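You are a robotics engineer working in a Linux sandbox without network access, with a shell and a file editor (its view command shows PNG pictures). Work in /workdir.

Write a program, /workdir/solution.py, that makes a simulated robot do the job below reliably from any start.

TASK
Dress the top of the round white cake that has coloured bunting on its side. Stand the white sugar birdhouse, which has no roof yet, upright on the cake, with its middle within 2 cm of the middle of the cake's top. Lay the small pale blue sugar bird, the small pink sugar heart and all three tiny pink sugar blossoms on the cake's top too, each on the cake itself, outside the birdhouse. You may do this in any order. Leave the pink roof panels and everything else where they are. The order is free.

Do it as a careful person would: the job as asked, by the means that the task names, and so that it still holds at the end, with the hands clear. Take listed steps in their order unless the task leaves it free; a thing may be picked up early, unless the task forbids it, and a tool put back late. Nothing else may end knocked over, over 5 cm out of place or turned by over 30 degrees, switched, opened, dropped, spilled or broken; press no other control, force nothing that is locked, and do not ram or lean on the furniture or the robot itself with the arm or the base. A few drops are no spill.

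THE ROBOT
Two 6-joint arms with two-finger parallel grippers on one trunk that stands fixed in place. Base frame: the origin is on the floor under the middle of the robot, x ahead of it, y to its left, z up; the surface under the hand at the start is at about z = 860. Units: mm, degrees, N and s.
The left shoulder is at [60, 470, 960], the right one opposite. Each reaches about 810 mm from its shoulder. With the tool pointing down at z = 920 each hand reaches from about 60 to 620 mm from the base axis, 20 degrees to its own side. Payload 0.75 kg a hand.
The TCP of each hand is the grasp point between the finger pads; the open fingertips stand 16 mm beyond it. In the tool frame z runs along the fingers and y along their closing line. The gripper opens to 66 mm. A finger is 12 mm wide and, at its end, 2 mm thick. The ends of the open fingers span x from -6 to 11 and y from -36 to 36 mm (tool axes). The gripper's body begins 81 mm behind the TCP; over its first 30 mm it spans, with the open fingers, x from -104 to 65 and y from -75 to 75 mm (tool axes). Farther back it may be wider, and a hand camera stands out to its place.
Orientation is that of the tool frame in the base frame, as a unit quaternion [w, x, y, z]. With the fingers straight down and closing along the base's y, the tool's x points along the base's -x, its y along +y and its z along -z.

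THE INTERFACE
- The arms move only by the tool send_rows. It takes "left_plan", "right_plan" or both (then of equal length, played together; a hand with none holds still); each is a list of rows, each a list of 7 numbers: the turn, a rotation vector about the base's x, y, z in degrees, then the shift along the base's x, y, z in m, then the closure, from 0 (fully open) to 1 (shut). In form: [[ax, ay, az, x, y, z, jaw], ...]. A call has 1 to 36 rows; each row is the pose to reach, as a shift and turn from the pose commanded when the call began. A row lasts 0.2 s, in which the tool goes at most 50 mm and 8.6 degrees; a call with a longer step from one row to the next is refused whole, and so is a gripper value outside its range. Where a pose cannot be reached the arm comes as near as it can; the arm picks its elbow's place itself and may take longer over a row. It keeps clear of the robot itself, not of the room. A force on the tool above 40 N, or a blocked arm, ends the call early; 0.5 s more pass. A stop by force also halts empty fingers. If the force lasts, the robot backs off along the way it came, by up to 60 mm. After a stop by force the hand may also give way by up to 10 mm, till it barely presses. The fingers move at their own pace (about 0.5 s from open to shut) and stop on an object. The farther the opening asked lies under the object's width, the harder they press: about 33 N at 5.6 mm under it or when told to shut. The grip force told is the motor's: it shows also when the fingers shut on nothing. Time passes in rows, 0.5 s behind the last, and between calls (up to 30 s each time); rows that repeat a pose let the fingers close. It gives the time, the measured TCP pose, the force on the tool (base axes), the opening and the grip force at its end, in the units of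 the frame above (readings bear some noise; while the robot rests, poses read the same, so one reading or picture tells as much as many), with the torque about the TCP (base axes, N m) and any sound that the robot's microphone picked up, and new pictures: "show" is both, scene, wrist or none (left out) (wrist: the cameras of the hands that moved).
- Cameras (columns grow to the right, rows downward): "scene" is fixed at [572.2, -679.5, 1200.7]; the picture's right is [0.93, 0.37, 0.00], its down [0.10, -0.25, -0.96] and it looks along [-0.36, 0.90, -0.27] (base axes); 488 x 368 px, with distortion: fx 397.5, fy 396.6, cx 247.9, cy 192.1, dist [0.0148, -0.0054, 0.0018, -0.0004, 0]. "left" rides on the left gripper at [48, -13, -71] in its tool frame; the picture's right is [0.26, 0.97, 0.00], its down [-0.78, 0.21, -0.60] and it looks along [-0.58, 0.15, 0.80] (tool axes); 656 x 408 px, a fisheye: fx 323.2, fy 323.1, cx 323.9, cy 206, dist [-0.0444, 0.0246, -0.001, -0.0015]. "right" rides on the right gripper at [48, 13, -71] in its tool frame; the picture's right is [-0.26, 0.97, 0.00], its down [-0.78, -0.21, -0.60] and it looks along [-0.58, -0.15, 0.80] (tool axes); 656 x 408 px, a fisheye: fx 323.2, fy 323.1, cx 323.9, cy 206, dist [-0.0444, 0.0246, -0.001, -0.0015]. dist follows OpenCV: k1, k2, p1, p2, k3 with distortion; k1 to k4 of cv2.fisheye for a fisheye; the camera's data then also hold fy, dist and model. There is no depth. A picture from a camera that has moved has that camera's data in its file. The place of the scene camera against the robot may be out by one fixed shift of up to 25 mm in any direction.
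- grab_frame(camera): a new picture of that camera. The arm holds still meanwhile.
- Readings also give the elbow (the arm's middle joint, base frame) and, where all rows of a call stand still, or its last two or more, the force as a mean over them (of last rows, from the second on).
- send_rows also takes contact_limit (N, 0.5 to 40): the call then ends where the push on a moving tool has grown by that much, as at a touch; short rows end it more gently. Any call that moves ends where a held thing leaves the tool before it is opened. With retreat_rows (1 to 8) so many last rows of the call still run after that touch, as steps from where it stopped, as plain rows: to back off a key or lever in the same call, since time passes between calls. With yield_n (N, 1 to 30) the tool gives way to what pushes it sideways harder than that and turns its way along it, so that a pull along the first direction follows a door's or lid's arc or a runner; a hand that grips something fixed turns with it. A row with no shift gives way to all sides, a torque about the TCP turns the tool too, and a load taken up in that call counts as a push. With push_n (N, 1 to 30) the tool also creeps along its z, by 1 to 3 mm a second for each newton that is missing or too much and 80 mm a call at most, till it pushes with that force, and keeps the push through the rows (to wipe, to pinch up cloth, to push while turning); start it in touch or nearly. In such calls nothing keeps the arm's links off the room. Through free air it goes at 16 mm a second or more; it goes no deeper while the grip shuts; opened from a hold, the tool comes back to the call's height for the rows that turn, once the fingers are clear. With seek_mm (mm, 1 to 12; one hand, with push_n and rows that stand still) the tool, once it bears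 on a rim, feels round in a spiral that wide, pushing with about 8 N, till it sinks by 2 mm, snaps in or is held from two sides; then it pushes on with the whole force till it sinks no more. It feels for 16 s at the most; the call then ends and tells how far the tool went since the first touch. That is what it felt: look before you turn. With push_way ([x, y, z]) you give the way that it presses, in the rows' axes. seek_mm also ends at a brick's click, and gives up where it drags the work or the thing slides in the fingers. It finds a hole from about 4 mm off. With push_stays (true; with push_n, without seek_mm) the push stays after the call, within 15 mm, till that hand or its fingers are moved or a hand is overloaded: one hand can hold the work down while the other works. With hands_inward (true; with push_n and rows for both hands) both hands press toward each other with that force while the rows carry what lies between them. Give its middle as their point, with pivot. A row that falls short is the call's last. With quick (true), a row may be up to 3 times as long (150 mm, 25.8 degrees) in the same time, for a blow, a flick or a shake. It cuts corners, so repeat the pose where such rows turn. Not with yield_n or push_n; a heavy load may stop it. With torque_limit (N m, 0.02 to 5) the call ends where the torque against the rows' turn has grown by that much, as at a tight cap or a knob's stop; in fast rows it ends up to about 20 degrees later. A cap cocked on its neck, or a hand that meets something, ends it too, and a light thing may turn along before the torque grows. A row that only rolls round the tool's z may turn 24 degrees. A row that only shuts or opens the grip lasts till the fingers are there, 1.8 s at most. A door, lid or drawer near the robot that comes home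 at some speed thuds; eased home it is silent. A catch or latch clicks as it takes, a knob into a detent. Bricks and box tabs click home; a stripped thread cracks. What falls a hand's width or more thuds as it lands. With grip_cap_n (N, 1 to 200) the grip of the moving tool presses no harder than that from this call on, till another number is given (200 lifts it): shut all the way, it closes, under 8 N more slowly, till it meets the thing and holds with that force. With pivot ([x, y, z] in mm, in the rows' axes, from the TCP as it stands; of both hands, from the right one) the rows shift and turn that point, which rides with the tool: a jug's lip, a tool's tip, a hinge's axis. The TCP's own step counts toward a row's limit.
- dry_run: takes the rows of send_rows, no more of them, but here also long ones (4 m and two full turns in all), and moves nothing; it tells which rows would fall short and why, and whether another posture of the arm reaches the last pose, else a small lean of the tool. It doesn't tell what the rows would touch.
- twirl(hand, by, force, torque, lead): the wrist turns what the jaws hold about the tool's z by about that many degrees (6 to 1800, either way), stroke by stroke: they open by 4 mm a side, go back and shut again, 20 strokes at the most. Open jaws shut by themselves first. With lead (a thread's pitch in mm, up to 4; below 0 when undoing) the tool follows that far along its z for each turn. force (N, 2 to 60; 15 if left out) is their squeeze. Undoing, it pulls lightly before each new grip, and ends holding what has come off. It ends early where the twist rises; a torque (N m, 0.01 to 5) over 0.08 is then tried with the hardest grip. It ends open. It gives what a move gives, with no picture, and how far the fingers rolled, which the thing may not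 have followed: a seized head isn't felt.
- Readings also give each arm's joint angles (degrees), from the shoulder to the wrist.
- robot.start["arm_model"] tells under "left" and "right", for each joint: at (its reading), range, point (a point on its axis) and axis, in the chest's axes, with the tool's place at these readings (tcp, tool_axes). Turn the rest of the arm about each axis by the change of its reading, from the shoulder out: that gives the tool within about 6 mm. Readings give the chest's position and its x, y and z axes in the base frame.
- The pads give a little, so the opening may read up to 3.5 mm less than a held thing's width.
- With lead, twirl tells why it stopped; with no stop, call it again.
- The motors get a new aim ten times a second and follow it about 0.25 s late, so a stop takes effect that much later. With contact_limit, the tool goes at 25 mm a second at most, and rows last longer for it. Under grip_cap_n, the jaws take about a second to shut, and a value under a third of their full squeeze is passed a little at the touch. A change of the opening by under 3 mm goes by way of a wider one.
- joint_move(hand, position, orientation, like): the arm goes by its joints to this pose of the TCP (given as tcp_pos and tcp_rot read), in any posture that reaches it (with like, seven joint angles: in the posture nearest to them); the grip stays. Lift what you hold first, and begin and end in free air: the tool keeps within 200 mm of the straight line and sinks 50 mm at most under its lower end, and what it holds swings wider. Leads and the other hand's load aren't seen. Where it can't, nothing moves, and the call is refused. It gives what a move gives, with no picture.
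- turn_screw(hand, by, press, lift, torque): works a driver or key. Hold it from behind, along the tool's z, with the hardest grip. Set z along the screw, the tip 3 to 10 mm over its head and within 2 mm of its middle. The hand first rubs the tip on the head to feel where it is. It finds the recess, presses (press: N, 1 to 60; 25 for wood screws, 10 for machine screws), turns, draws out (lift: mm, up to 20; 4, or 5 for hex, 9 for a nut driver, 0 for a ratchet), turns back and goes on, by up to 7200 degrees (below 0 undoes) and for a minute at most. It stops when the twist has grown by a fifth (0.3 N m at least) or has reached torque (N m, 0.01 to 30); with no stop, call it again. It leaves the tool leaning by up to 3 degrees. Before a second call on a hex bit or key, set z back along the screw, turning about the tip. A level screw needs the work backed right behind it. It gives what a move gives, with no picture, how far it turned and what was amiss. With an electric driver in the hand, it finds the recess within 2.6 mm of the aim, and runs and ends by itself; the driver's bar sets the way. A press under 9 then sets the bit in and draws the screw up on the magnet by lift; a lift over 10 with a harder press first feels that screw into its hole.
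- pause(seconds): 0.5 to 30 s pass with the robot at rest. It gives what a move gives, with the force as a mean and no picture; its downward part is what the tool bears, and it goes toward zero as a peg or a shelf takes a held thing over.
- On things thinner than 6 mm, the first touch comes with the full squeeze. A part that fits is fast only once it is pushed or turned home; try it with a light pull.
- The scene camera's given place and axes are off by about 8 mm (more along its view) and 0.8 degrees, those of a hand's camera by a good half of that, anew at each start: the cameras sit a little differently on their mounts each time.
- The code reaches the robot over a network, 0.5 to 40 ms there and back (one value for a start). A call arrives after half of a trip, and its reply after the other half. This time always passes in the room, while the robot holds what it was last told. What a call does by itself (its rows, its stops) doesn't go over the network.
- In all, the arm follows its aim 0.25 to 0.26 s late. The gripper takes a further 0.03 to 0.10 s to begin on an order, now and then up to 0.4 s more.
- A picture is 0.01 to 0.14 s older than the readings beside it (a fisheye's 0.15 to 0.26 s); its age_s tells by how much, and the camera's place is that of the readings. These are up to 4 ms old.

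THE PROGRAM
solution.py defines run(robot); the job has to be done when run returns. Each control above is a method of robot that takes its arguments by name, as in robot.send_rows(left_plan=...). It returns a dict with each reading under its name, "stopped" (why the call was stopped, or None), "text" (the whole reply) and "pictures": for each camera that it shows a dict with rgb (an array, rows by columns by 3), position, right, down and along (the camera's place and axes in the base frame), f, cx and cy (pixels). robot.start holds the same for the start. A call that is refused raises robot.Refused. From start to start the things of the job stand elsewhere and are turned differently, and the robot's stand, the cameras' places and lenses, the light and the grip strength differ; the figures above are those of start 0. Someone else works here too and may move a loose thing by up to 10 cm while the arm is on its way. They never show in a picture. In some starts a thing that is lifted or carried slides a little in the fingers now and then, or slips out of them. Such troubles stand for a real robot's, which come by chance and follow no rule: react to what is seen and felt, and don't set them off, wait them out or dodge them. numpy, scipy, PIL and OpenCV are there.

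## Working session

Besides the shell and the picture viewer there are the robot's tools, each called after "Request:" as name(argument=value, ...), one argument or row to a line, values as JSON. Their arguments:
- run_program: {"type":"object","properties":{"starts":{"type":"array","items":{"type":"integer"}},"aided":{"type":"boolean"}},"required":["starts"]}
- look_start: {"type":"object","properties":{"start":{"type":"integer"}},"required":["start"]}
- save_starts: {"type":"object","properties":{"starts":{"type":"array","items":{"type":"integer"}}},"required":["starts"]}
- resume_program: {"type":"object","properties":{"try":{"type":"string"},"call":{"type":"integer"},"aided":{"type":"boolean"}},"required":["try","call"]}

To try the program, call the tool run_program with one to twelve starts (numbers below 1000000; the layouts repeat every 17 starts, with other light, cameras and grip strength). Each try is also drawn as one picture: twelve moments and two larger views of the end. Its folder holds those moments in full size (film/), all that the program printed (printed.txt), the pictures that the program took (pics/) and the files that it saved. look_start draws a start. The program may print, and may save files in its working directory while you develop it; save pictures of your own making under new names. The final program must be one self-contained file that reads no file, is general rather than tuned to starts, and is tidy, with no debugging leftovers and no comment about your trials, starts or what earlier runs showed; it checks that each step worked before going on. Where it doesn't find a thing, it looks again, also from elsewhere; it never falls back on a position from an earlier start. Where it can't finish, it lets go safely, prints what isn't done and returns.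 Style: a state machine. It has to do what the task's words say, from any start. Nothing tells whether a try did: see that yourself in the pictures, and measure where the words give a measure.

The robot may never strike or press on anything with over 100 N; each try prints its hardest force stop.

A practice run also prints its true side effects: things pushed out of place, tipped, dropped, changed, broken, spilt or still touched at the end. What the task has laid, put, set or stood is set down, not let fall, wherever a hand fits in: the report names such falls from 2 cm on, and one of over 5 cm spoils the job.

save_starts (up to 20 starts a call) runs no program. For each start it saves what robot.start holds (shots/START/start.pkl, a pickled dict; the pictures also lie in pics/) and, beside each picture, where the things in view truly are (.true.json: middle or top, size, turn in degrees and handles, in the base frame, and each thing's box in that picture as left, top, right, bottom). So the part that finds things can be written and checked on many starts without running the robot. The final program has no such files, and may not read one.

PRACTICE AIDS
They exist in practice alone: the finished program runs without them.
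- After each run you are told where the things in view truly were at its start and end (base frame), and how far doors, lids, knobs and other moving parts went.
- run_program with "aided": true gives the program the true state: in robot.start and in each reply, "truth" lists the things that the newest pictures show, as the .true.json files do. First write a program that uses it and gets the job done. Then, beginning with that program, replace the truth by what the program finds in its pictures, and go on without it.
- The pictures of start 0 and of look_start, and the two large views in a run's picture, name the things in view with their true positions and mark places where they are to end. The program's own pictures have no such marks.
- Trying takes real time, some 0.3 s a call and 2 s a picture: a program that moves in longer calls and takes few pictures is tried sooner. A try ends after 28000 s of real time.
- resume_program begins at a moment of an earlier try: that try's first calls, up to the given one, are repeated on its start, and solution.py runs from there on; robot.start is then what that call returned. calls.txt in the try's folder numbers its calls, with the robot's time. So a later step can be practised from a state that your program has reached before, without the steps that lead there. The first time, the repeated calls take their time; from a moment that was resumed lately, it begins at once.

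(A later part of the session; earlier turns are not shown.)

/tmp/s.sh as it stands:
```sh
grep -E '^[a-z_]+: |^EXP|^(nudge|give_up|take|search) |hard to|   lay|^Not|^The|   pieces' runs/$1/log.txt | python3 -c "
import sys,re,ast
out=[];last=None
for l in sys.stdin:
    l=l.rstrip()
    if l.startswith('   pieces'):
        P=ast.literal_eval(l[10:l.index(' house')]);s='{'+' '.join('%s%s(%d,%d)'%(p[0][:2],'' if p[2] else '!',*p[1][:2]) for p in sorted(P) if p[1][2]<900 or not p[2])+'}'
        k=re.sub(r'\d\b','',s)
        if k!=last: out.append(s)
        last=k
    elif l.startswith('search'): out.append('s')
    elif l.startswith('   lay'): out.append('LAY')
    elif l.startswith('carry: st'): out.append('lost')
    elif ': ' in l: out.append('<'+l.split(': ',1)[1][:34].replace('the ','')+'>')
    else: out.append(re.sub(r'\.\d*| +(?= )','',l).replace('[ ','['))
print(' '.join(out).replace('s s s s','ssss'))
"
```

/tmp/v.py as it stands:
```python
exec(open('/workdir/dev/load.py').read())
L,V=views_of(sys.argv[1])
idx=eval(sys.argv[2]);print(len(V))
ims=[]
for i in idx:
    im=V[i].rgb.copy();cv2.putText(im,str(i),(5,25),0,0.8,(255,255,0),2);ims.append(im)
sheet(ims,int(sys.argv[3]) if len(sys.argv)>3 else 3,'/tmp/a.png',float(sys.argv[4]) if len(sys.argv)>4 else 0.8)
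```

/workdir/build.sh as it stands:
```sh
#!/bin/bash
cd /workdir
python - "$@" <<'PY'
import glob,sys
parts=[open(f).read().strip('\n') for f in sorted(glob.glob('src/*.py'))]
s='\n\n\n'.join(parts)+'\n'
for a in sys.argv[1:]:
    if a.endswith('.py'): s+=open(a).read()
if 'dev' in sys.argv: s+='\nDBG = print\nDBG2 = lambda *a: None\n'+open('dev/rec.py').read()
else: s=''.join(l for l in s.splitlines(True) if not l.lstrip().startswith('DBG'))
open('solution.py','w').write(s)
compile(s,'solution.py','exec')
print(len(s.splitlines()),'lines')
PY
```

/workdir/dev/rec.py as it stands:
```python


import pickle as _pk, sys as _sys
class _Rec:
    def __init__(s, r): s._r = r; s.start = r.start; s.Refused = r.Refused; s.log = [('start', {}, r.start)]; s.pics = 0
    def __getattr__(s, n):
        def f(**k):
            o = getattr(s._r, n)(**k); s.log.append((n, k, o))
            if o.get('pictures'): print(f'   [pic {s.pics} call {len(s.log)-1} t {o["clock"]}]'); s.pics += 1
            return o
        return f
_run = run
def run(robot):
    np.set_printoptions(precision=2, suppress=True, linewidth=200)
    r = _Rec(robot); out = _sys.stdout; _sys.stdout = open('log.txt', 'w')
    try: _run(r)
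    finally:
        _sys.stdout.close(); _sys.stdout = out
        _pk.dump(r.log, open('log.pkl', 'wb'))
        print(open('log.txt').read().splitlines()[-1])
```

```bash
cd /workdir; cat src/c_things.py; cat src/e_arm.py
```

```text
# ------------------------------------------------------------------ finding the things

WORK_ORIGIN = np.array([195.0, -480.0])         # where on the table the things are looked for
WORK_SIZE = np.array([465.0, 960.0])
CAKE_RADIUS, CAKE_HEIGHT = 76.0, 100.0
CAKE_TOP = TABLE + CAKE_HEIGHT
CAKE_SHAPE = np.array([[*(radius * heading(angle)), z] for angle in range(0, 360, 8)
                       for radius, z in ((77, 2), (76, 93), (73.5, 98), (68, CAKE_HEIGHT))])
HOUSE_SIZE = np.array([67.0, 45.0, 91.0])       # from eave to eave, from gable to gable, height
HOUSE_FOOT = np.array([48.0, 45.0])
HOUSE_SHAPE = np.array([[x, y, z] for y in (-22.5, 22.5)
                        for x, z in ((-24, 0), (24, 0), (33.5, 60), (0, 91), (-33.5, 60))])
# The edges of the birdhouse that show between the fingers: their ends, the way across them, and
# whether the picture is sure to get darker that way.
HOUSE_EDGES = ([((-31, y, 59), (0, y, 91), (0, way, 0), True)
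                for y, way in ((-22.5, -1), (-19.5, 1), (19.5, -1), (22.5, 1))]
               + [((34, 21 * y, 61), (0, 21 * y, 91), (0.5, 0.7 * y, 0.5), False) for y in (-1, 1)]
               + [((x, -19, z), (x, 19, z), (1, 0, 0.5 * (not sure)), sure)
                  for x, z, sure in ((-28.5, 59, True), (31.5, 59, False), (21, 0, False), (-23, 0, False))])
HOUSE_WALLS = ([(x, y, z) for y in (-21, 21) for x, z in
                ((-24, 58), (-12, 70), (0, 82), (12, 70), (24, 58), (0, 62), (-12, 50), (12, 50))]
               + [(x, y, 55) for x in (-29, 29) for y in (-15, -9, -3, 3, 9, 15)])
SHAPES = {"cake": CAKE_SHAPE, "birdhouse": HOUSE_SHAPE}
PIECE_HEIGHT = 3.0


@dataclass
class Kind:
    count: int
    tint: tuple         # log(red / green) and log(blue / green), against white
    tolerance: float
    size: tuple         # its least and greatest width as it lies flat
    yaws: range         # of the hand against its own, at which the fingers don't squeeze it out
    hub: float          # how far ahead of its middle they then bear on it
    overreach: float    # how far beyond that they pinch it
    span: float         # the least that they read on it
    grip: float         # N


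KINDS = {"bird": Kind(1, (-0.09, 0.08), 0.07, (18.7, 30.2), range(0, 360, 180), 0.0, -1.0, 15.0, 6.0),
         "heart": Kind(1, (0.48, 0.32), 0.18, (12.5, 16.0), range(45, 360, 90), 1.6, 1.6, 11.0, 5.0),
         "blossom": Kind(3, (0.24, 0.12), 0.12, (9.9, 10.8), range(0, 360, 36), 0.0, 1.4, 7.5, 4.0)}


class Solid:
    """A white convex thing of known shape, placed by the middle of its foot."""

    def __init__(self, name, place, yaw=0.0):
        self.name, self.place, self.yaw = name, np.array(place, float), yaw
        self.pitch = 0.0                        # only in the hand is it ever aslant
        self.sighted, self.support = 0, 0.0     # outline points in sight; the share borne out
        self.seen = 0.0                         # when a picture last showed it

    def corners(self):
        return SHAPES[self.name] @ (about_z(self.yaw) @ about_y(self.pitch)).T + self.place

    def outline(self, view):
        """Points along the outline that a view has of it, and the outward direction at each."""
        rays = self.corners() - view.place
        ahead = rays.mean(0) / norm(rays.mean(0))
        across = np.linalg.svd(ahead[None])[2][1:]
        flat = rays @ across.T / np.maximum(rays @ ahead, 1)[:, None]
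        loop = rays[cv2.convexHull(flat.astype(np.float32), returnPoints=False)[:, 0]]
        ends = np.roll(loop, -1, 0)
        normals = np.cross(loop, ends)
        normals *= (-np.sign(normals @ ahead) / norm(normals))[:, None]
        marks = np.r_[0, np.cumsum(norm(ends - loop))]
        way = np.interp(np.arange(1, marks[-1], 3), marks, np.arange(len(marks)))
        edge, share = way.astype(int), way[:, None] % 1
        return view.place + loop[edge] + share * (ends - loop)[edge], normals[edge]

    def cover(self, view, margin):
        """A mask of the pixels that it takes up in a view, with a margin in mm."""
        points, outward = self.outline(view)
        outward, first = np.unique(outward, axis=0, return_index=True)
        limits = margin / norm(points[first] - view.place)
        inside = np.ones(view.free.shape, bool)
        for normal, limit in zip((outward @ view.axes).astype(np.float32), limits):
            inside &= view.rays @ normal < limit
        return inside.astype(np.float32)

    def edges(self, view, usable, reach):
        """For each outline point in sight: how far outside it white ends, and how clearly."""
        points, outward = self.outline(view)
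        steps = np.linspace(-reach - 2, reach + 2, int(4 * reach) + 9)
        probes = points[:, None] + steps[:, None] * outward[:, None]
        seen = (view.sample(usable, probes).min(1) > 0.99) & (norm(points - view.place) < 520)
        if self.name == "birdhouse":        # without a roof it has no ridge
            seen &= points[:, 2] < self.place[2] + HOUSE_SIZE[2] - 1
        pale = view.sample(view.pale, probes)
        drops = sum(pale[:, i:i - 8 or None] * np.sign(4 - i) for i in range(9)) / 4
        return points[seen], outward[seen], steps[4:-4][drops.argmax(1)][seen], drops.max(1)[seen]

    def fitted(self, views, others):
        """A copy, shifted and turned onto its outline in the views."""
        fit = Solid(self.name, self.place, self.yaw)
        usable = [unhidden(view, others) for view in views]
        for reach in (14, 8, 4, 3):
            points, outward, misses, drops = map(np.concatenate, zip(
                *(fit.edges(view, mask, reach) for view, mask in zip(views, usable))))
            rows = np.c_[outward[:, :2], np.radians(np.cross(points - fit.place, outward)[:, 2])]
            change = np.zeros(3)
            for _ in range(4):
                left = misses - rows @ change
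                weighted = rows.T * np.clip(drops / 0.15, 0, 1) ** 2 / (1 + (3 * left / reach) ** 2)
                change = np.linalg.solve(weighted @ rows + 0.5 * np.eye(3), weighted @ misses)
            fit.place, fit.yaw = fit.place + np.r_[change[:2], 0], fit.yaw + change[2]
        good = (drops > 0.07) & (abs(misses - rows @ change) < 1.8)
        fit.sighted, fit.support = len(good), good.sum() / (len(good) + 12)
        fit.seen = views[-1].clock
        return fit

    def missing_from(self, view, others, white):
        """Whether a view shows the coloured table where this should be."""
        inside = self.cover(view, -4) * unhidden(view, others) > 0.5
        coloured = abs(tints(view.rgb[inside]) - white).sum(-1) > 0.33
        return inside.sum() > 400 and np.mean(np.maximum(*view.surfaces())[inside] * coloured) > 0.6


def tints(rgb):
    """log(red / green) and log(blue / green) of pixels."""
    return np.log((rgb[..., ::2] + 10.0) / (rgb[..., 1:2] + 10.0))


def unhidden(view, solids):
    """The pixels of a view that show neither the fingers nor any of the solids."""
    return np.min([view.free] + [1 - solid.cover(view, 2) for solid in solids if solid], 0)


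def find_solids(name, views, others, yaws):
    """Fits of a solid to the white spots on the table that are about its size, the best first."""
    step, (width, _, height) = 4.0, np.ptp(SHAPES[name], axis=0)
    white, seen = 0, 0
    for view in views:
        usable = unhidden(view, others)
        both = cv2.merge([np.clip((view.pale - 0.6) / 0.15, 0, 1) * usable, usable])
        for z in TABLE + height * np.array([0.15, 0.45, 0.75]):
            layer = view.sample(both, table_grid(step, z, WORK_ORIGIN, WORK_SIZE))
            white, seen = white + layer[..., 0], seen + layer[..., 1]
    filled = (white / (seen + 0.5)) ** 2
    response = blur(filled, width / 6 / step) - blur(filled, width / 1.5 / step)
    fits = []
    for _ in range(4):
        row, col = map(int, np.unravel_index(response.argmax(), response.shape))
        cv2.circle(response, (col, row), int(width / 2 / step), -1, -1)
        place = np.r_[WORK_ORIGIN + step * np.array([row, col]), TABLE]
        fits += [Solid(name, place, yaw).fitted(views, others) for yaw in yaws]
    return sorted(fits, key=lambda fit: -fit.support)


def find_held_house(view, pinch, house):
    """The birdhouse's foot and pitch between the fingers, by a random search along its edges."""
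    starts, ends, ways, sure = (np.repeat(part, 10, 0) for part in zip(*HOUSE_EDGES))
    edges = starts + np.tile(np.linspace(0.06, 0.94, 10), len(HOUSE_EDGES))[:, None] * (ends - starts)
    pivot, level_axes = 60 * UP, about_z(house.yaw)
    probes = np.float32(np.vstack([edges - 1.6 * ways, edges + 1.6 * ways, HOUSE_WALLS]) - pivot)
    image = cv2.merge([np.log(blur(np.float32(view.rgb.min(-1)), 1.5) + 20), view.pale])
    expected = np.r_[(house.place - pinch) @ level_axes + about_y(house.pitch) @ pivot, 0, house.pitch, 0]

    def scores(poses):      # each pose: the pivot's shift from the pinch point, and a turn about it
        axes, pivots = level_axes @ turn(poses[:, 3:]), pinch + poses[:, :3] @ level_axes.T
        points = probes @ np.float32(axes).transpose(0, 2, 1) + np.float32(pivots)[:, None]
        light, dark, walls = np.split(view.sample(image, points), [len(sure), 2 * len(sure)], 1)
        steps = (light - dark)[..., 0] * (np.minimum(light, dark)[..., 0] > 2)
        return (np.clip(np.where(sure, steps, abs(steps)) / 0.2, -0.5, 1).mean(1)
                - 2 * ((walls[..., 0] > 2) & (walls[..., 1] < 0.55)).mean(1)
                - poses ** 2 @ [0, 0.004, 0, 0.002, 0, 0.002]
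                + 0.2 * np.exp(-(poses - expected) ** 2 @ [0.02, 0, 0.02, 0, 0.03, 0]))

    random = np.random.default_rng(0)
    poses = np.vstack([random.uniform([-35, 0, -30, 0, -50, 0], [35, 0, 48, 0, 50, 0], (25000, 6)),
                       random.normal(expected, 1.5, (100, 6))])
    for spread in (2.5, 2, 1.5, 1, 0.7, 0):
        best = poses[np.argsort(-scores(poses))[:100]]
        poses = np.vstack([best, np.repeat(best, 30, 0)
                           + spread * random.normal(0, [1, 0.4, 1, 1, 2, 1], (3000, 6))])
    pose = best[:30].mean(0) if scores(best[:1])[0] > 0.5 else expected
    DBG("   held", pose - expected, scores(best[:1]))
    return pinch + level_axes @ (pose[:3] - turn(pose[3:]) @ pivot), pose[4]


def bare_spots(views):
    """Places on the table around which the pictures show nothing but wood."""
    grid = table_grid(10, TABLE, WORK_ORIGIN, WORK_SIZE)
    wood = np.max([view.sample(view.surfaces()[0] * view.free, grid) for view in views], 0)
    return grid[::3, ::3][cv2.erode(wood, disc(6), borderValue=0)[::3, ::3] > 0.5]


def has_bunting(cake, views):
    angles, heights = np.meshgrid(np.radians(np.arange(0, 360, 2)), np.arange(50, 85, 2))
    radial = np.stack([np.cos(angles), np.sin(angles), 0 * angles], -1)
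    band = cake.place + 0.98 * CAKE_RADIUS * radial + heights[..., None] * UP
    shares = [0.0]
    for view in views:
        rays = view.place - band
        facing = ((rays * radial).sum(-1) > 0.4 * norm(rays)) & (view.sample(view.free, band) > 0.99)
        if facing.sum() > 200:
            shares.append(np.mean(view.sample(view.pale, band)[facing] < 0.6))
    return 0.05 < max(shares) < 0.7


@dataclass(eq=False)
class Piece:
    """A small decoration, placed by the middle of its underside."""
    name: str
    place: np.ndarray
    outline: np.ndarray     # seen from above, around its place
    flat: bool              # whether it has the size of one that lies flat
    coarseness: float       # mm to a pixel in the picture that gave its place
    seen: float             # when a picture last showed it
    yaw: float = 0.0        # the bearing of the bird's length, the heart's tip or a blossom's petal
    fell: bool = False      # whether it may have fallen to where it lies
    confirmed: bool = False     # whether a second picture has shown it there

    def hull(self):
        return self.place[:2] + self.outline


def yaw_of(name, points):
    """A decoration's yaw, from the moments of its points about their middle."""
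    length, corner, petal = (np.angle(((points @ [1, 1j]) ** n).sum(), deg=True) / n for n in (2, 3, 5))
    tip = max((corner, corner + 120, corner + 240), key=lambda way: abs(wrap(way - length, 180)))
    return {"bird": length, "heart": tip, "blossom": petal}[name]


class Surface:
    """The table or the cake's top as one view shows it, laid flat: what stands out on it."""

    STEP = 0.7

    def __init__(self, view, usable, cake, level):
        self.view, self.cake, self.level = view, cake, level
        region = (WORK_ORIGIN, WORK_SIZE) if level == TABLE else (cake.place[:2] - 80, (160, 160))
        self.grid = grid = table_grid(self.STEP, level + PIECE_HEIGHT, *region)
        self.seen = seen = (view.sample(usable, grid) > 0.99) & (view.footprint(grid) < 2.4)
        seen[[0, -1]] = seen[:, [0, -1]] = False
        self.rgb = view.sample(blur(view.rgb.astype(np.float32), 0.6), grid)
        red, green, blue = cv2.split(self.rgb + 10)
        red, blue = red / green, blue / green
        if level == TABLE:      # wood lacks blue and the mat lacks red; the decorations have both
            self.ground = view.sample(np.maximum(*view.surfaces()), grid) > 0
            signal = blue * np.clip((red - 0.3) / 0.45, 0, 1) * np.clip(green / 60, 0, 1)
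            usual = np.median(np.r_[signal[seen & self.ground & (red > 1.1)], 0.7])
            signal = np.where(seen, np.clip(signal, usual - 0.05, 2), usual)
            self.strength = (signal - cv2.medianBlur(np.uint8(signal * 127), 71) / 127) / 0.1
        else:
            red, blue = (ratio - np.median(np.r_[ratio[seen], 1]) for ratio in (red, blue))
            self.strength = np.hypot(red, blue) * seen / 0.045
            self.ground = self.strength < 1

    def bare_at(self, place):
        """Whether the view shows clearly that nothing lies at a place."""
        row, col = np.int32((place - self.grid[0, 0])[:2] / self.STEP)
        box = np.s_[max(row - 7, 0):row + 8, max(col - 7, 0):col + 8]
        return (self.view.footprint(place) < 1.4 and self.seen[box].sum() == 15 * 15
                and np.mean(self.strength[box] > 0.8) < 0.1)

    def blobs(self):
        """Each spot with ground around it: its points, its tint and the hidden share of its rim."""
        count, labels, boxes, _ = cv2.connectedComponentsWithStats(np.uint8(self.strength > 1))
        wall = CAKE_RADIUS + 5 if self.level == TABLE else 0
        for label in range(1, count):
            col, row, width, height, cells = boxes[label]
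            if not 20 < cells * self.STEP ** 2 < 1400:
                continue
            box = np.s_[max(row - 9, 0):row + height + 9, max(col - 9, 0):col + width + 9]
            spot, seen, grid = labels[box] == label, self.seen[box], self.grid[box][..., :2]
            strength = spot * self.strength[box] / np.percentile(self.strength[box][spot], 80)
            blob, core = strength > 0.5, strength > 0.65
            if wall and norm(np.ptp(grid[core], axis=0)) < 0.82 * norm(np.ptp(grid[blob], axis=0)):
< truncated lines 271-278 >
...ieces(self, white):
        """The decorations: known by size and rough tint if they lie flat, else by their very tint."""
        ways = np.array([heading(angle) for angle in range(0, 180, 10)])
        for points, tint, hidden in self.blobs():
            place = np.r_[points.mean(0), self.level]
            outline = cv2.convexHull(points)[:, 0] - place[:2]
            widths, coarseness = np.ptp(outline @ ways.T, axis=0), self.view.footprint(place)
            size, fits = np.array([widths.min(), widths.max()]), []
            for name, kind in KINDS.items():
                flat = (abs(size - kind.size) < 0.1 * size + max(0.4, 2 * coarseness - 1.6)).all()
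                off_tint = norm(tint - white - kind.tint) / kind.tolerance
                if (flat and off_tint < 1.4 and hidden < 0.15
                        or off_tint < 1 and 0.5 < size[1] / kind.size[1] < 2.1 and not hidden):
                    fits.append((not flat, off_tint, name))
            DBG2(self, place, size, coarseness, tint - white, fits)
            if fits:
                tilted, _, name = min(fits)
                yield Piece(name, place, outline, not tilted, coarseness, self.view.clock,
                            yaw_of(name, points - place[:2]))


def on_cake(thing):
    return thing is not None and thing.place[2] == CAKE_TOP


class Scene:
    """Where the cake, the birdhouse and the decorations are, as the newest pictures tell."""

    def __init__(self, cake, views):
        self.cake, self.pieces = cake, []
        self.load = None            # the thing in the hand
        self.fallen = set()         # the names of things that left the hand high over the cake's top
        self.clock = views[-1].clock
        self.bare_spots = bare_spots(views)
        self.white = {hand: self.white_of([v for v in views if v.hand == hand]) for hand in SIDE}
        self.house = self.find_house(views, 0.5)
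        for view in views:
            self.notice_house(view)
            self.notice_pieces(view)

    def white_of(self, views):
        """The tint that a camera gives to the cake's white top."""
        top = table_grid(4, CAKE_TOP, self.cake.place[:2] - 45, (90, 90))
        rgb = np.vstack([v.sample(v.rgb, top)[v.sample(v.free, top) > 0.99] for v in views])
        return np.median(tints(rgb), 0) if len(rgb) else np.zeros(2)

    def find_house(self, views, support):
        fits = find_solids("birdhouse", views, [self.cake], (0, 45, 90, 135))
        return next((fit for fit in fits if fit.support > support and fit.sighted > 75), None)

    def find_house_on_cake(self, view):
        top = self.cake.place + CAKE_HEIGHT * UP
        places = [top] + [top + np.r_[30 * heading(angle), 0] for angle in range(0, 360, 45)]
        fit = max((Solid("birdhouse", place, yaw).fitted([view], [self.cake])
                   for place in places for yaw in (0, 45, 90, 135)), key=lambda fit: fit.support)
        return fit if fit.support > 0.72 and norm(fit.place - top) < 60 else None

    def offset(self, thing):
        return thing.place[:2] - self.cake.place[:2]

    def forget(self, thing):
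        self.pieces = [piece for piece in self.pieces if piece is not thing]

    def lift(self, thing):
        self.forget(thing)
        self.fallen.discard(thing.name)
        self.load = thing

    def release(self, place, outline):
        """Note where the load was set down; it counts once a picture has shown it there."""
        self.load.place, self.load.seen = place, -1.0
        if isinstance(self.load, Piece):
            self.pieces.append(Piece(self.load.name, place, outline, True, np.inf, -1.0))
        else:
            self.load.pitch = 0.0
        self.load = None

    def lose(self, height):
        """Note that the load has left the fingers at some height."""
        if self.load is self.house:
            self.house = None
        if self.load and height > CAKE_TOP + 20:
            self.fallen.add(self.load.name)
        self.load = None

    def notice(self, view):
        self.clock = view.clock
        self.notice_cake(view)
        if self.load is None or self.load is not self.house:
            self.notice_house(view)
        self.notice_pieces(view)

    def notice_cake(self, view):
        fit = self.cake.fitted([view], [self.house])
        if fit.support < 0.45 and self.cake.missing_from(view, [self.house], self.white[view.hand]):
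            fit = find_solids("cake", [view], [self.house], (0,))[0]
        if fit.support > 0.5 and fit.sighted > 70:
            for thing in filter(on_cake, self.pieces + [self.house]):
                thing.place = thing.place + (fit.place - self.cake.place)
            self.cake = fit

    def notice_house(self, view):
        if self.house:
            fit = self.house.fitted([view], [self.cake])
            DBG('   house fit', fit.place - self.cake.place, round(fit.yaw), fit.sighted, round(fit.support, 2))
            if fit.support > 0.66 and (fit.sighted > 42 or on_cake(fit)):
                self.house = fit
            elif self.house.missing_from(view, [self.cake], self.white[view.hand]):
                self.house = None
        self.house = self.house or self.find_house([view], 0.72) or self.find_house_on_cake(view)

    def notice_pieces(self, view):
        rim = self.cake.place + [[*(71 * heading(angle)), CAKE_HEIGHT] for angle in range(0, 360, 6)]
        top = cv2.fillPoly(np.zeros_like(view.free), [np.int32(np.round(view.pixels(rim)))], 1)
        in_front = [self.house] if self.house and self.house.place[2] > TABLE + 50 else []
        for level, usable in ((TABLE, unhidden(view, [self.cake, self.house])),
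                              (CAKE_TOP, top * unhidden(view, in_front))):
            surface = Surface(view, usable, self.cake, level)
            known = [piece for piece in self.pieces if piece.place[2] == level]
            for new in surface.pieces(self.white[view.hand]):
                old = min(known, key=lambda piece: norm(piece.place - new.place), default=None)
                if old and norm(old.place - new.place) < (12 if old.name == new.name else 5):
                    known.remove(old)
                    self.update(old, new, view)
                else:
                    new.fell = new.name in self.fallen
                    self.pieces.append(new)
            for piece in known:
                if surface.bare_at(piece.place):
                    self.forget(piece)
        for name, kind in KINDS.items():
            alike = [piece for piece in self.pieces if piece.name == name]
            alike.sort(key=lambda piece: (on_cake(piece) or piece.flat, piece.seen))
            for piece in alike[:-kind.count]:
                self.forget(piece)

    def update(self, old, new, view):
        """Take over a better sighting. Seen aslant, a decoration on its edge may look flat."""
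        old.seen, old.confirmed, new.confirmed = new.seen, True, True
        unmoved = norm(new.place - old.place) < 3
        good_enough = 1.2 if new.flat else min(0.9, old.coarseness + 0.1) if unmoved else 0.9
        if new.coarseness < max(good_enough, old.coarseness):
            away = view.place - new.place
            steep = norm(away[:2]) < 0.5 * away[2]
            new.flat = new.flat and (old.flat or steep or old.coarseness > 0.9)
            if unmoved and new.flat and old.flat:
                new.coarseness = min(new.coarseness, old.coarseness)
            new.fell = old.fell
            self.pieces[self.pieces.index(old)] = new
# ------------------------------------------------------------------ moving an arm

class Interrupted(Exception):
    """A step didn't go as planned; the job lets go, looks again and plans anew."""


def pressing(force):
    """The options of send_rows that keep the hand bearing down with a force."""
    return {"push_n": force, "push_way": [0, 0, -1]}


class Arm:
    """Moves one hand's pinch point through stances, making up for its soft joints."""

    FRICTION = np.array([0.2, 0.95, 0.38, 0.12, 0.18, 0.18])    # how far each joint trails
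    SAG = np.array([0.0, 1.15, 0.3, 0.0, 0.1, 0.0])

    def __init__(self, robot, hand):
        self.robot, self.hand, self.reply = robot, hand, robot.start
        self.offsets = np.zeros(6)
        self.aimed_opening = FULL_OPENING
        self.stance = self.aim = None       # where the hand is wanted; the joints last commanded
        self.lead, self.trim = np.zeros(6), np.zeros(6)

    @property
    def opening(self):
        return self.reply[self.hand + "_width"]

    def pose(self):
        """Where the TCP truly is, and the tool's axes."""
        return forward(self.hand, read_joints(self.hand, self.reply) + self.offsets)

    def measured(self):
        """The stance that the hand truly has."""
        tcp, axes = self.pose()
        yaw = self.stance[3] + wrap(bearing(axes[:, 1]) - 90 - self.stance[3])
        lean = np.degrees(np.arctan2(axes[:2, 2] @ heading(yaw), -axes[2, 2]))
        return np.r_[tcp + axes @ pinch_point(self.stance[4]), yaw, lean]

    def joints_at(self, stance):
        return stance_joints(self.hand, stance) - self.offsets

    def aim_for(self, joints):
        return joints + self.lead - self.SAG + self.trim

    def jump(self, stance):
        """Go through free air to a stance, which also tells anew what the robot aims at."""
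        self.stance = np.array(stance, float)
        self.lead, self.trim = np.zeros(6), np.zeros(6)
        self.aim = self.joints_at(self.stance) - self.SAG
        tcp, axes = forward(self.hand, self.aim)
        x, y, z, w = Rotation.from_matrix(axes).as_quat().tolist()
        self.reply = self.robot.joint_move(hand=self.hand, position=tcp.tolist(),
                                           orientation=[w, x, y, z])

    def send(self, aims, show=False, **options):
        for first in range(0, len(aims), 36):
            part = aims[first:first + 36]
            tcp, axes = forward(self.hand, self.aim)
            closure = float(np.clip(1 - self.aimed_opening / FULL_OPENING, 0, 1))
            rows = [[*turn_vector(a @ axes.T).tolist(), *((p - tcp) / 1000).tolist(), closure]
                    for p, a in (forward(self.hand, aim) for aim in part)]
            shown = "wrist" if show and first + 36 >= len(aims) else "none"
            self.reply = self.robot.send_rows(**{self.hand + "_plan": rows}, show=shown, **options)
            self.aim = part[-1]
            if self.reply["stopped"] or "out of reach" in self.reply["text"]:
                self.take_measured_stance()
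                raise Interrupted(self.reply["stopped"] or "a pose was out of reach")

    def take_measured_stance(self):
        self.stance = np.r_[self.measured()[:4], self.stance[4]]
        self.aim = read_joints(self.hand, self.reply)
        self.lead, self.trim = np.zeros(6), self.aim - self.joints_at(self.stance) + self.SAG

    def go(self, *stances, speed=24.0, show=False, **options):
        """Pass through stances, at speed mm a row at most, gently at the start and end of each leg."""
        aims, before = [], self.joints_at(self.stance)
        for goal in stances:
            leg = np.array(goal, float) - self.stance
            rows = max(1, int(np.ceil(1.3 * max(norm(leg[:3]) / speed, norm(leg[3:]) / 5.5))))
            for share in np.linspace(0, 1, rows + 1)[1:]:
                share = 0.5 * share + 0.5 * share * share * (3 - 2 * share)
                joints = self.joints_at(self.stance + share * leg)
                self.lead = np.clip(self.lead + 3 * (joints - before), -self.FRICTION, self.FRICTION)
                aims.append(self.aim_for(joints))
                before = joints
            self.stance = self.stance + leg
        self.send(aims + aims[-1:] * (2 if show else 0), show, **options)

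    def correct(self):
        """Learn from how far the joints have stayed off the wanted stance."""
        miss = self.joints_at(self.stance) - read_joints(self.hand, self.reply)
        self.trim = np.clip(self.trim + 0.6 * miss, -2.5, 2.5)

    def lower(self, goal, heights):
        """Sink towards a stance, correcting the aim at each of some heights over it."""
        for height in heights:
            self.go(goal + [0, 0, height, 0, 0], speed=8)
            self.correct()
            DBG("   lower", height, self.measured()[:3] - self.stance[:3], self.reply[self.hand + "_wrist_force"][2])

    def touch(self, surface, force):
        """Creep down until the hand bears on something, at or over the height surface."""
        height, pauses = self.measured()[2], 0
        for _ in range(12):
            rows = int(np.clip((height - surface) / force + 2, 2, 30)) if pauses == 0 else 4
            self.send([self.aim] * rows, **pressing(force))
            sunk, height = height - self.measured()[2], self.measured()[2]
            self.stance[2] -= sunk
            self.aim = self.aim_for(self.joints_at(self.stance))
            DBG("   touch", rows, round(height - surface, 1), self.measured()[:3] - self.stance[:3], self.reply[self.hand + "_wrist_force"][2], self.reply["clock"])
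            pauses = pauses + 1 if sunk < 0.4 else 0
            if height < surface - 7:
                break
            if pauses > (0 if height < surface + 2 else 2):     # friction may hold it up for a while
                return
        raise Interrupted("no surface was felt")

    def grip(self, opening):
        self.aimed_opening = opening
        self.send([self.aim] * 3)

    def close(self, force, width, **options):
        """Shut the fingers gently on something of a width; harder if they stick on the way."""
        self.aimed_opening = 0.0
        for rows in (6, 2, 2, 3, 3, 3, 3):
            before = self.opening
            self.send([self.aim] * rows, grip_cap_n=force, **options)
            DBG("   close", self.opening, self.reply[self.hand + "_grasp_force"], self.measured()[:3] - self.stance[:3], self.reply[self.hand + "_wrist_force"][2], self.reply["clock"])
            if before - self.opening < 0.4:
                if self.opening < width + 1.5:
                    break
                force += 1

    def climb(self, by, **options):
        """Move straight up or down from where the robot last aimed, whatever that was."""
        closure = float(np.clip(1 - self.aimed_opening / FULL_OPENING, 0, 1))
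        rows = [[0, 0, 0, 0, 0, float(z), closure] for z in np.linspace(0, by / 1000, 30)]
        self.reply = self.robot.send_rows(**{self.hand + "_plan": rows}, show="none", **options)

    def put_down(self, opening):
        """Sink until the load meets something, and open the fingers."""
        for _ in range(6):
            if self.measured()[2] < TABLE + 2:
                break
            self.climb(TABLE - 3 - self.measured()[2], contact_limit=12)
            if self.reply["stopped"]:
                break
        self.aimed_opening = opening
        self.climb(0)
```

```bash
cd /workdir; cp -r src /tmp/src_028; ./build.sh; awk 'length>104{print FILENAME":"FNR": "length}' solution.py | wc -l; awk 'length>104{print FNR": "$0}' solution.py; python -m pyflakes solution.py 2>&1 | head; grep -n -i -E 'DBG|STAT\b|trial|start [0-9]|open\(|pickle|truth' solution.py; python - <<'E'
import ast,re,collections
s=open('/workdir/solution.py').read();t=ast.parse(s)
words=collections.Counter(re.findall(r'[A-Za-z_]\w*',s))
defs=set()
for n in ast.walk(t):
    if isinstance(n,(ast.FunctionDef,ast.ClassDef)): defs.add(n.name)
    if isinstance(n,ast.Name) and isinstance(n.ctx,ast.Store): defs.add(n.id)
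    if isinstance(n,ast.arg): defs.add(n.arg)
    if isinstance(n,ast.alias): defs.add((n.asname or n.name))
print('once',[d for d in defs if words[d]<2])
st={n.attr for n in ast.walk(t) if isinstance(n,ast.Attribute) and isinstance(n.ctx,ast.Store)}
ld={n.attr for n in ast.walk(t) if isinstance(n,ast.Attribute) and isinstance(n.ctx,ast.Load)}
print('attrs never read',st-ld)
for f in ast.walk(t):
    if isinstance(f,ast.FunctionDef):
        S={n.id for n in ast.walk(f) if isinstance(n,ast.Name) and isinstance(n.ctx,ast.Store)}|{a.arg for a in ast.walk(f) if isinstance(a,ast.arg)}
        L={n.id for n in ast.walk(f) if isinstance(n,ast.Name) and isinstance(n.ctx,ast.Load)}
        u=S-L-{'_','self'}
        if u: print(f.name,u)
E
sed -n 268,282p src/c_things.py
```

```text
1773 lines
9
459:                   for x, z, sure in ((-28.5, 59, True), (31.5, 59, False), (21, 0, False), (-23, 0, False))])
598:     expected = np.r_[(house.place - pinch) @ level_axes + about_y(house.pitch) @ pivot, 0, house.pitch, 0]
1051:             for hand, lean in itertools.product(hands, LEANS[:-1] if thing.name == "blossom" else LEANS):
1099:             lean_cost(piece, lean) + self.awkwardness(hand, stance_at(hand, spot, yaw, lean), points, piece)
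1106:         for way, push in itertools.product(range(0, 360, 10), NUDGES[:1] if on_cake(piece) else NUDGES[1:]):
1115:                 options.append((cost + aside * (1 + lean / 10) + (lean / 20) ** 2 + self.chance.uniform(0, 2),
1576:         pieces = [piece for piece in scene.pieces if piece.name in wanted and not planner.in_place(piece)]
1617:             if on_cake(before) if isinstance(before, Solid) else isinstance(plan, Nudge) and before.confirmed:
1631:             plan.stance[3] += np.clip(wrap(thing.yaw - before.yaw, KINDS[thing.name].yaws.step), -18, 18)
python3.13: No module named pyflakes
once ['__post_init__']
attrs never read set()
            strength = spot * self.strength[box] / np.percentile(self.strength[box][spot], 80)
            blob, core = strength > 0.5, strength > 0.65
            if wall and norm(np.ptp(grid[core], axis=0)) < 0.82 * norm(np.ptp(grid[blob], axis=0)):
                blob = core     # the rest is a glare on the wood
            near, far = (cv2.dilate(np.uint8(blob), disc(radius)) > 0 for radius in (2, 9))
            hidden, around = ~seen & (norm(grid - self.cake.place[:2]) > wall), far & seen & ~spot
            if self.ground[box][around].sum() > 0.6 * around.sum():
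                yield (grid[blob], np.median(tints(self.rgb[box][strength > 0.85]), 0),
                       hidden[near & ~blob].mean())

    def pieces(self, white):
        """The decorations: known by size and rough tint if they lie flat, else by their very tint."""
        ways = np.array([heading(angle) for angle in range(0, 180, 10)])
        for points, tint, hidden in self.blobs():
            place = np.r_[points.mean(0), self.level]
```

```bash
cd /workdir; ./build.sh >/dev/null; awk 'length>100{print FNR": "length": "$0}' solution.py
```

```text
116: 101:     """The middle of what the pads catch of a flat thing, level with their low corner (tool axes)."""
298: 101:         fine, wide = (blur(both[..., 0] * self.seen, mm / step) / (blur(self.seen, mm / step) + 1e-6)
459: 109:                   for x, z, sure in ((-28.5, 59, True), (31.5, 59, False), (21, 0, False), (-23, 0, False))])
480: 102: KINDS = {"bird": Kind(1, (-0.09, 0.08), 0.07, (18.7, 30.2), range(0, 360, 180), 0.0, -1.0, 15.0, 6.0),
481: 101:          "heart": Kind(1, (0.48, 0.32), 0.18, (12.5, 16.0), range(45, 360, 90), 1.6, 1.6, 11.0, 5.0),
594: 102:     edges = starts + np.tile(np.linspace(0.06, 0.94, 10), len(HOUSE_EDGES))[:, None] * (ends - starts)
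598: 106:     expected = np.r_[(house.place - pinch) @ level_axes + about_y(house.pitch) @ pivot, 0, house.pitch, 0]
635: 101:         facing = ((rays * radial).sum(-1) > 0.4 * norm(rays)) & (view.sample(view.free, band) > 0.99)
660: 104:     length, corner, petal = (np.angle(((points @ [1, 1j]) ** n).sum(), deg=True) / n for n in (2, 3, 5))
718: 102:         """The decorations: known by size and rough tint if they lie flat, else by their very tint."""
747: 101:         self.fallen = set()         # the names of things that left the hand high over the cake's top
827: 101:         rim = self.cake.place + [[*(71 * heading(angle)), CAKE_HEIGHT] for angle in range(0, 360, 6)]
900: 104:         rings = np.concatenate([sections + s * (np.roll(sections, 1, 1) - sections) for s in shares], 1)
1051: 105:             for hand, lean in itertools.product(hands, LEANS[:-1] if thing.name == "blossom" else LEANS):
1053: 102:                 cost = misfit + lean_cost(thing, lean) + self.awkwardness(hand, stance, points, thing)
1080: 103:                 misfit = 36 * abs(swing) / kind.yaws.step + 2 * (hub < 0)   # a hub behind is less sure
1099: 108:             lean_cost(piece, lean) + self.awkwardness(hand, stance_at(hand, spot, yaw, lean), points, piece)
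1106: 108:         for way, push in itertools.product(range(0, 360, 10), NUDGES[:1] if on_cake(piece) else NUDGES[1:]):
1113: 104:             for hand, lean, yaw, aside in itertools.product(hands, LEANS, (way - 90, way + 90), ASIDES):
1115: 110:                 options.append((cost + aside * (1 + lean / 10) + (lean / 20) ** 2 + self.chance.uniform(0, 2),
1122: 101:             worst = max(worst, self.awkwardness(nudge.hand, nudge.hover, points, piece, least_gap=3))
1157: 101:         """The cost of letting go of a thing on the cake; the spot and the stance for it, or None."""
1159: 101:         others = [piece.hull() for piece in filter(on_cake, self.scene.pieces) if piece is not thing]
1163: 103:                 room = min([distance_to_house(hull, middle, yaw, HOUSE_FOOT).min() for hull in others],
1180: 103:         """A bare spot on the table for the birdhouse, else where a thing was taken; and the stance."""
1289: 103:         """Pass through stances, at speed mm a row at most, gently at the start and end of each leg."""
1297: 101:                 self.lead = np.clip(self.lead + 3 * (joints - before), -self.FRICTION, self.FRICTION)
1326: 101:             if pauses > (0 if height < surface + 2 else 2):     # friction may hold it up for a while
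1414: 103:         print("Not done, or not seen done: " + ", ".join(undone) if undone else "The cake is dressed.")
1443: 101:         return HEADROOM + (CAKE_TOP + HOUSE_SIZE[2] if house is None or on_cake(house) else CAKE_TOP)
1467: 104:         lookouts = [(hand, mirrored(hand, stance)) for hand in SIDE for stance in SURVEY[1:] + LOOKOUTS]
1506: 101:                 and thing.seen == self.scene.clock and norm(thing.place - self.thing.place) < within]
1576: 106:         pieces = [piece for piece in scene.pieces if piece.name in wanted and not planner.in_place(piece)]
1583: 104:         due = "birdhouse" in wanted and not (unfound and self.lookouts or planner.in_place(scene.house))
1586: 101:                                  (planner.nudge, [piece for piece in pieces if piece not in hemmed]),
1617: 110:             if on_cake(before) if isinstance(before, Solid) else isinstance(plan, Nudge) and before.confirmed:
1618: 101:                 thing = before      # white on white doesn't show from above; a nudge needs no nicety
1631: 105:             plan.stance[3] += np.clip(wrap(thing.yaw - before.yaw, KINDS[thing.name].yaws.step), -18, 18)
1690: 102:         if norm(self.hovering(self.spot, goal)[:3] - arm.stance[:3]) > (110 if self.for_cake else 50):
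1718: 101:         """Look at what was set down: a decoration from straight above, and from aside if need be."""
1748: 103:         self.rise(max(10, self.safe_height() + (self.plan.hang if holding else 0) - spot[2]), speed=12)
```

```bash
cd /workdir; bash /tmp/s.sh 028_start49; grep -n -E '^[a-z_]+ |^[a-z_]+:|width|lay|moved|pieces|pic' runs/028_start49/log.txt | sed -n '/nudge bird/,$p' | cut -c1-330 | head -90
```

```text
{bi(373,109) bl(342,-292) bl(403,-253) bl(481,128) he(405,150)} take heart [407 151 882 18 0] LAY {bi(373,109) bl(342,-292) bl(403,-253) bl(480,127)} take bird [377 110 882 -171 38] <fingers missed bird> {bi(377,110) bl(342,-292) bl(403,-253) bl(480,127)} <bird can't be taken as it is> {bi(361,106) bl(342,-292) bl(403,-253) bl(480,127)} take blossom [480 127 882 -45 0] LAY {bi(361,106) bl(342,-292) bl(403,-253)} take blossom [403 -252 882 -41 15] LAY {bi(361,106) bl(343,-290)} take blossom [343 -294 882 21 0] LAY {bi(361,106)} nudge bird [333 104 882 -70 26] {bi(394,127)} take bird [393 128 882 -44 31] <fingers missed bird> {bi(431,86)} take bird [434 87 882 -172 15] LAY {} take heart [371 -3 982 -41 15] LAY take birdhouse [454 -306 973 -0 15] LAY The cake is dressed
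187:nudge bird [333. 104. 882. -70.  26.]
195:   [pic 33 call 145 t 377.9]
197:choose bird [352. 183. 977. -60.  31.]
198:   pieces [('heart', [319.0, 43.0, 960.0], 1), ('blossom', [296.0, 11.0, 960.0], 1), ('blossom', [379.0, -25.0, 960.0], 1), ('blossom', [322.0, -44.0, 960.0], 1), ('bird', [394.0, 127.0, 860.0], 1)] house [ 454.11 -306.82  860.  ] cake [344.7    0.77 860.  ]
199:approach bird [352. 183. 977. -60.  31.]
200:   [pic 34 call 146 t 381.8]
202:align bird [344. 178. 977. -45.  31.]
203:   [pic 35 call 149 t 392.9]
205:   moved [-0.33 -0.39  0.  ] [393.02 127.91 860.   -43.32  31.  ] gap 8.1
206:take bird [393. 128. 882. -44.  31.]
214:   width 0.0 22.2 [-1.66 -2.06  0.29]
215:take: the fingers missed the bird
216:recover bird [393. 128. 860. -43.  31.]
217:   [pic 36 call 160 t 410.4]
219:choose bird [ 371.  149. 1027.  -43.   31.]
220:   pieces [('blossom', [296.0, 10.0, 960.0], 1), ('blossom', [378.0, -26.0, 960.0], 1), ('blossom', [322.0, -45.0, 960.0], 1), ('bird', [431.0, 86.0, 860.0], 1), ('heart', [369.0, -0.0, 960.0], 1)] house [ 454.11 -306.82  860.  ] cake [344.    -0.09 860.  ]
221:approach bird [ 371.  149. 1027.  -43.   31.]
222:   [pic 37 call 161 t 419.1]
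224:align bird [ 430.  121.  977. -173.   15.]
225:   [pic 38 call 164 t 428.4]
227:   moved [-0.08 -0.13  0.  ] [ 433.99   86.44  860.   -170.47   15.  ] gap 12.6
228:take bird [ 434.   87.  882. -172.   15.]
236:   width 17.4 22.4 [0.12 0.98 0.51]
237:carry bird [ 434.   86.  877. -170.   15.]
238:   [pic 39 call 173 t 449.5]
240:lower bird [319.  44. 977. -80.  15.]
241:   lay [319.49  45.23 960.  ] [319.49  45.23 960.   -80.    15.  ] 16.4
247:let_go bird [319.  45. 955. -80.  15.]
248:verify bird [319.  45. 985. -80.  15.]
249:   [pic 40 call 183 t 462.7]
251:choose bird [ 319.   45. 1020.  -80.    0.]
252:   pieces [('blossom', [295.0, 14.0, 960.0], 1), ('blossom', [377.0, -22.0, 960.0], 1), ('blossom', [321.0, -42.0, 960.0], 1), ('heart', [369.0, -1.0, 960.0], 1), ('bird', [320.0, 45.0, 960.0], 1)] house [ 453.63 -304.01  860.  ] cake [343.87   2.53 860.  ]
253:approach heart [ 319.   45. 1020.  -80.    0.]
254:   [pic 41 call 184 t 467.8]
256:align heart [ 360.    9. 1020.  -42.   15.]
257:   [pic 42 call 186 t 474.3]
259:   moved [ 0.66 -0.29  0.  ] [372.07  -2.85 960.   -41.08  15.  ] gap 1.3
260:take heart [371.  -3. 982. -41.  15.]
268:   width 13.1 13.1 [3.11 1.26 0.37]
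269:carry heart [372.  -3. 974. -41.  15.]
270:   [pic 43 call 195 t 490.8]
272:lower heart [ 368.   44.  977. -120.   15.]
273:   lay [369.15  44.31 960.  ] [ 369.15   44.31  960.   -120.     15.  ] 13.1
278:let_go heart [ 369.   44.  960. -120.   15.]
279:verify heart [ 369.   44.  985. -120.   15.]
280:   [pic 44 call 204 t 502.2]
282:choose heart [ 362.   54. 1020. -120.    0.]
283:   pieces [('blossom', [297.0, 13.0, 960.0], 1), ('blossom', [379.0, -23.0, 960.0], 1), ('blossom', [322.0, -42.0, 960.0], 1), ('bird', [321.0, 45.0, 960.0], 1), ('heart', [371.0, 48.0, 960.0], 1)] house [ 453.63 -304.01  860.  ] cake [344.49   1.38 860.  ]
284:approach birdhouse [ 362.   54. 1020. -120.    0.]
285:   [pic 45 call 206 t 514.0]
287:align birdhouse [ 419. -304. 1011.    0.   15.]
288:   [pic 46 call 209 t 518.7]
290:   moved [ 0.02 -0.1   0.  ] [ 454.   -306.08  882.     -0.22   15.  ] gap 60.0
291:take birdhouse [ 454. -306.  973.   -0.   15.]
298:   width 45.4 45.0 [-0.87 -1.07 -2.25]
300:carry birdhouse [ 454. -306.  897.   -0.   15.]
301:   [pic 47 call 218 t 538.6]
304:lower birdhouse [ 340.   -6. 1059.   40.   15.]
305:   lay [344.49   1.38 960.  ] [343.56   0.8  980.98  40.    14.06] 45.4
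311:   [pic 48 call 225 t 549.4]
314:let_go birdhouse [344.   1. 981.  40.  14.]
315:verify birdhouse [ 306.  -31. 1068.   40.   14.]
316:   [pic 49 call 229 t 559.4]
318:choose birdhouse [ 298.  -76. 1068.   59.    8.]
319:   pieces [('blossom', [297.0, 10.0, 960.0], 1), ('blossom', [377.0, -27.0, 960.0], 1), ('blossom', [321.0, -47.0, 960.0], 1), ('bird', [320.0, 39.0, 960.0], 1), ('heart', [371.0, 45.0, 960.0], 1)] house [345.91   4.76 960.  ] cake [344.56  -1.72 860.  ]
320:inspect birdhouse [ 298.  -76. 1068.   59.    8.]
321:   [pic 50 call 231 t 570.6]
323:choose birdhouse [ 256.   15. 1068.   -9.    8.]
324:   pieces [('blossom', [293.0, 12.0, 960.0], 1), ('blossom', [376.0, -24.0, 960.0], 1), ('blossom', [319.0, -44.0, 960.0], 1), ('bird', [318.0, 43.0, 960.0], 1), ('heart', [369.0, 48.0, 960.0], 1)] house [344.46   3.58 960.  ] cake [342.7    1.58 860.  ]
325:inspect birdhouse [ 256.   15. 1068.   -9.    8.]
326:   [pic 51 call 232 t 577.3]
328:choose birdhouse [ 373.   87. 1068. -109.    8.]
329:   pieces [('blossom', [297.0, 14.0, 960.0], 1), ('blossom', [378.0, -24.0, 960.0], 1), ('blossom', [321.0, -44.0, 960.0], 1), ('bird', [322.0, 45.0, 960.0], 1), ('heart', [371.0, 48.0, 960.0], 1)] house [342.14   0.24 960.  ] cake [345.34   1.64 860.  ]
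330:inspect birdhouse [ 373.   87. 1068. -109.    8.]
331:finish birdhouse [ 373.   87. 1068. -109.    8.]
```

```bash
cd /workdir; python /tmp/v.py 028_start49 "[29,30,31,32,33,34,35,36,37]" 3 0.7; sed -n 160,217p runs/028_start49/log.txt | cut -c1-200
```

```text
52
   touch 3 1.8 [0.38 1.15 0.64] 5.7 292.5
   touch 2 0.4 [0.6  0.98 0.64] 11.6 293.5
   touch 2 0.4 [0.6  0.88 0.64] 8.0 294.4
   close 9.8 5.2 [ 0.67 -0.54  0.64] 5.1 301.4
   close 9.8 5.3 [ 0.67 -0.54  0.64] 6.2 302.3
   width 9.8 10.4 [ 0.67 -0.54  0.43]
carry blossom [ 343. -293.  875.   21.    0.]
   [pic 29 call 118 t 310.4]
   house fit [ 110.12 -306.22    0.  ] -1 0 0.0
lower blossom [319. -44. 977.  80.   0.]
   lay [319.49 -43.03 960.  ] [319.49 -43.03 960.    80.     0.  ] 9.8
   lower 10 [ 2.03 -1.08  0.38] 5.5
   lower 6 [ 1.73 -1.22 -4.7 ] 5.0
   touch 2 0.7 [ 1.73 -1.21 -4.7 ] 2.8 314.7
   touch 2 0.6 [ 1.77 -1.07 -4.7 ] 14.0 315.7
let_go blossom [319. -43. 965.  80.   0.]
verify blossom [319. -43. 985.  80.   0.]
   [pic 30 call 127 t 320.8]
   house fit [ 110.41 -306.34    0.  ] -1 0 0.0
choose blossom [ 319.  -43. 1020.   80.    0.]
   pieces [('heart', [318.0, 42.0, 960.0], 1), ('bird', [361.0, 106.0, 860.0], 1), ('blossom', [295.0, 10.0, 960.0], 1), ('blossom', [378.0, -26.0, 960.0], 1), ('blossom', [321.0, -46.0, 960.0], 1)] h
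approach bird [ 319.  -43. 1020.   80.    0.]
   [pic 31 call 129 t 335.7]
   house fit [ 109.56 -306.87    0.  ] -1 0 0.0
align bird [307. 156. 977. -60.  31.]
   [pic 32 call 132 t 351.2]
   house fit [ 109.56 -306.87    0.  ] -1 0 0.0
nudge bird [333. 104. 882. -70.  26.]
   stroke [337.63  94.06 860.   -60.    31.  ] [49.36 28.5   0.    0.    0.  ] [357.28 105.4  860.  ] True
   lower 14 [-1.76  0.22  0.24] 2.2
   lower 9 [-0.59 -0.59  0.45] 5.1
   lower 5 [-0.8  -0.17  0.44] 5.8
   touch 3 0.2 [-0.46 -0.38  0.44] 8.9 365.4
   touch 2 0.2 [-0.36 -0.38  0.44] 10.3 366.3
   nudged [-3.14 -3.18  0.36] [-15.0, 7.2, 3.9]
   [pic 33 call 145 t 377.9]
   house fit [ 109.42 -307.59    0.  ] -1 0 0.0
choose bird [352. 183. 977. -60.  31.]
   pieces [('heart', [319.0, 43.0, 960.0], 1), ('blossom', [296.0, 11.0, 960.0], 1), ('blossom', [379.0, -25.0, 960.0], 1), ('blossom', [322.0, -44.0, 960.0], 1), ('bird', [394.0, 127.0, 860.0], 1)] h
approach bird [352. 183. 977. -60.  31.]
   [pic 34 call 146 t 381.8]
   house fit [ 109.24 -307.25    0.  ] -1 0 0.0
align bird [344. 178. 977. -45.  31.]
   [pic 35 call 149 t 392.9]
   house fit [ 109.24 -307.25    0.  ] -1 0 0.0
   moved [-0.33 -0.39  0.  ] [393.02 127.91 860.   -43.32  31.  ] gap 8.1
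take bird [393. 128. 882. -44.  31.]
   lower 14 [0.6  0.27 0.45] 6.8
   lower 9 [-0.04 -0.07 -0.07] 7.8
   lower 5 [-1.06 -0.13  0.31] 3.5
   touch 3 0.4 [-1.45 -1.58  0.31] 8.6 397.2
   touch 2 0.3 [-1.35 -1.58  0.31] 10.4 398.1
   close 0.0 21.7 [-1.66 -2.17  0.22] 9.3 402.1
   close 0.0 21.4 [-1.66 -2.06  0.32] 7.4 403.0
   width 0.0 22.2 [-1.66 -2.06  0.29]
take: the fingers missed the bird
recover bird [393. 128. 860. -43.  31.]
   [pic 36 call 160 t 410.4]
```

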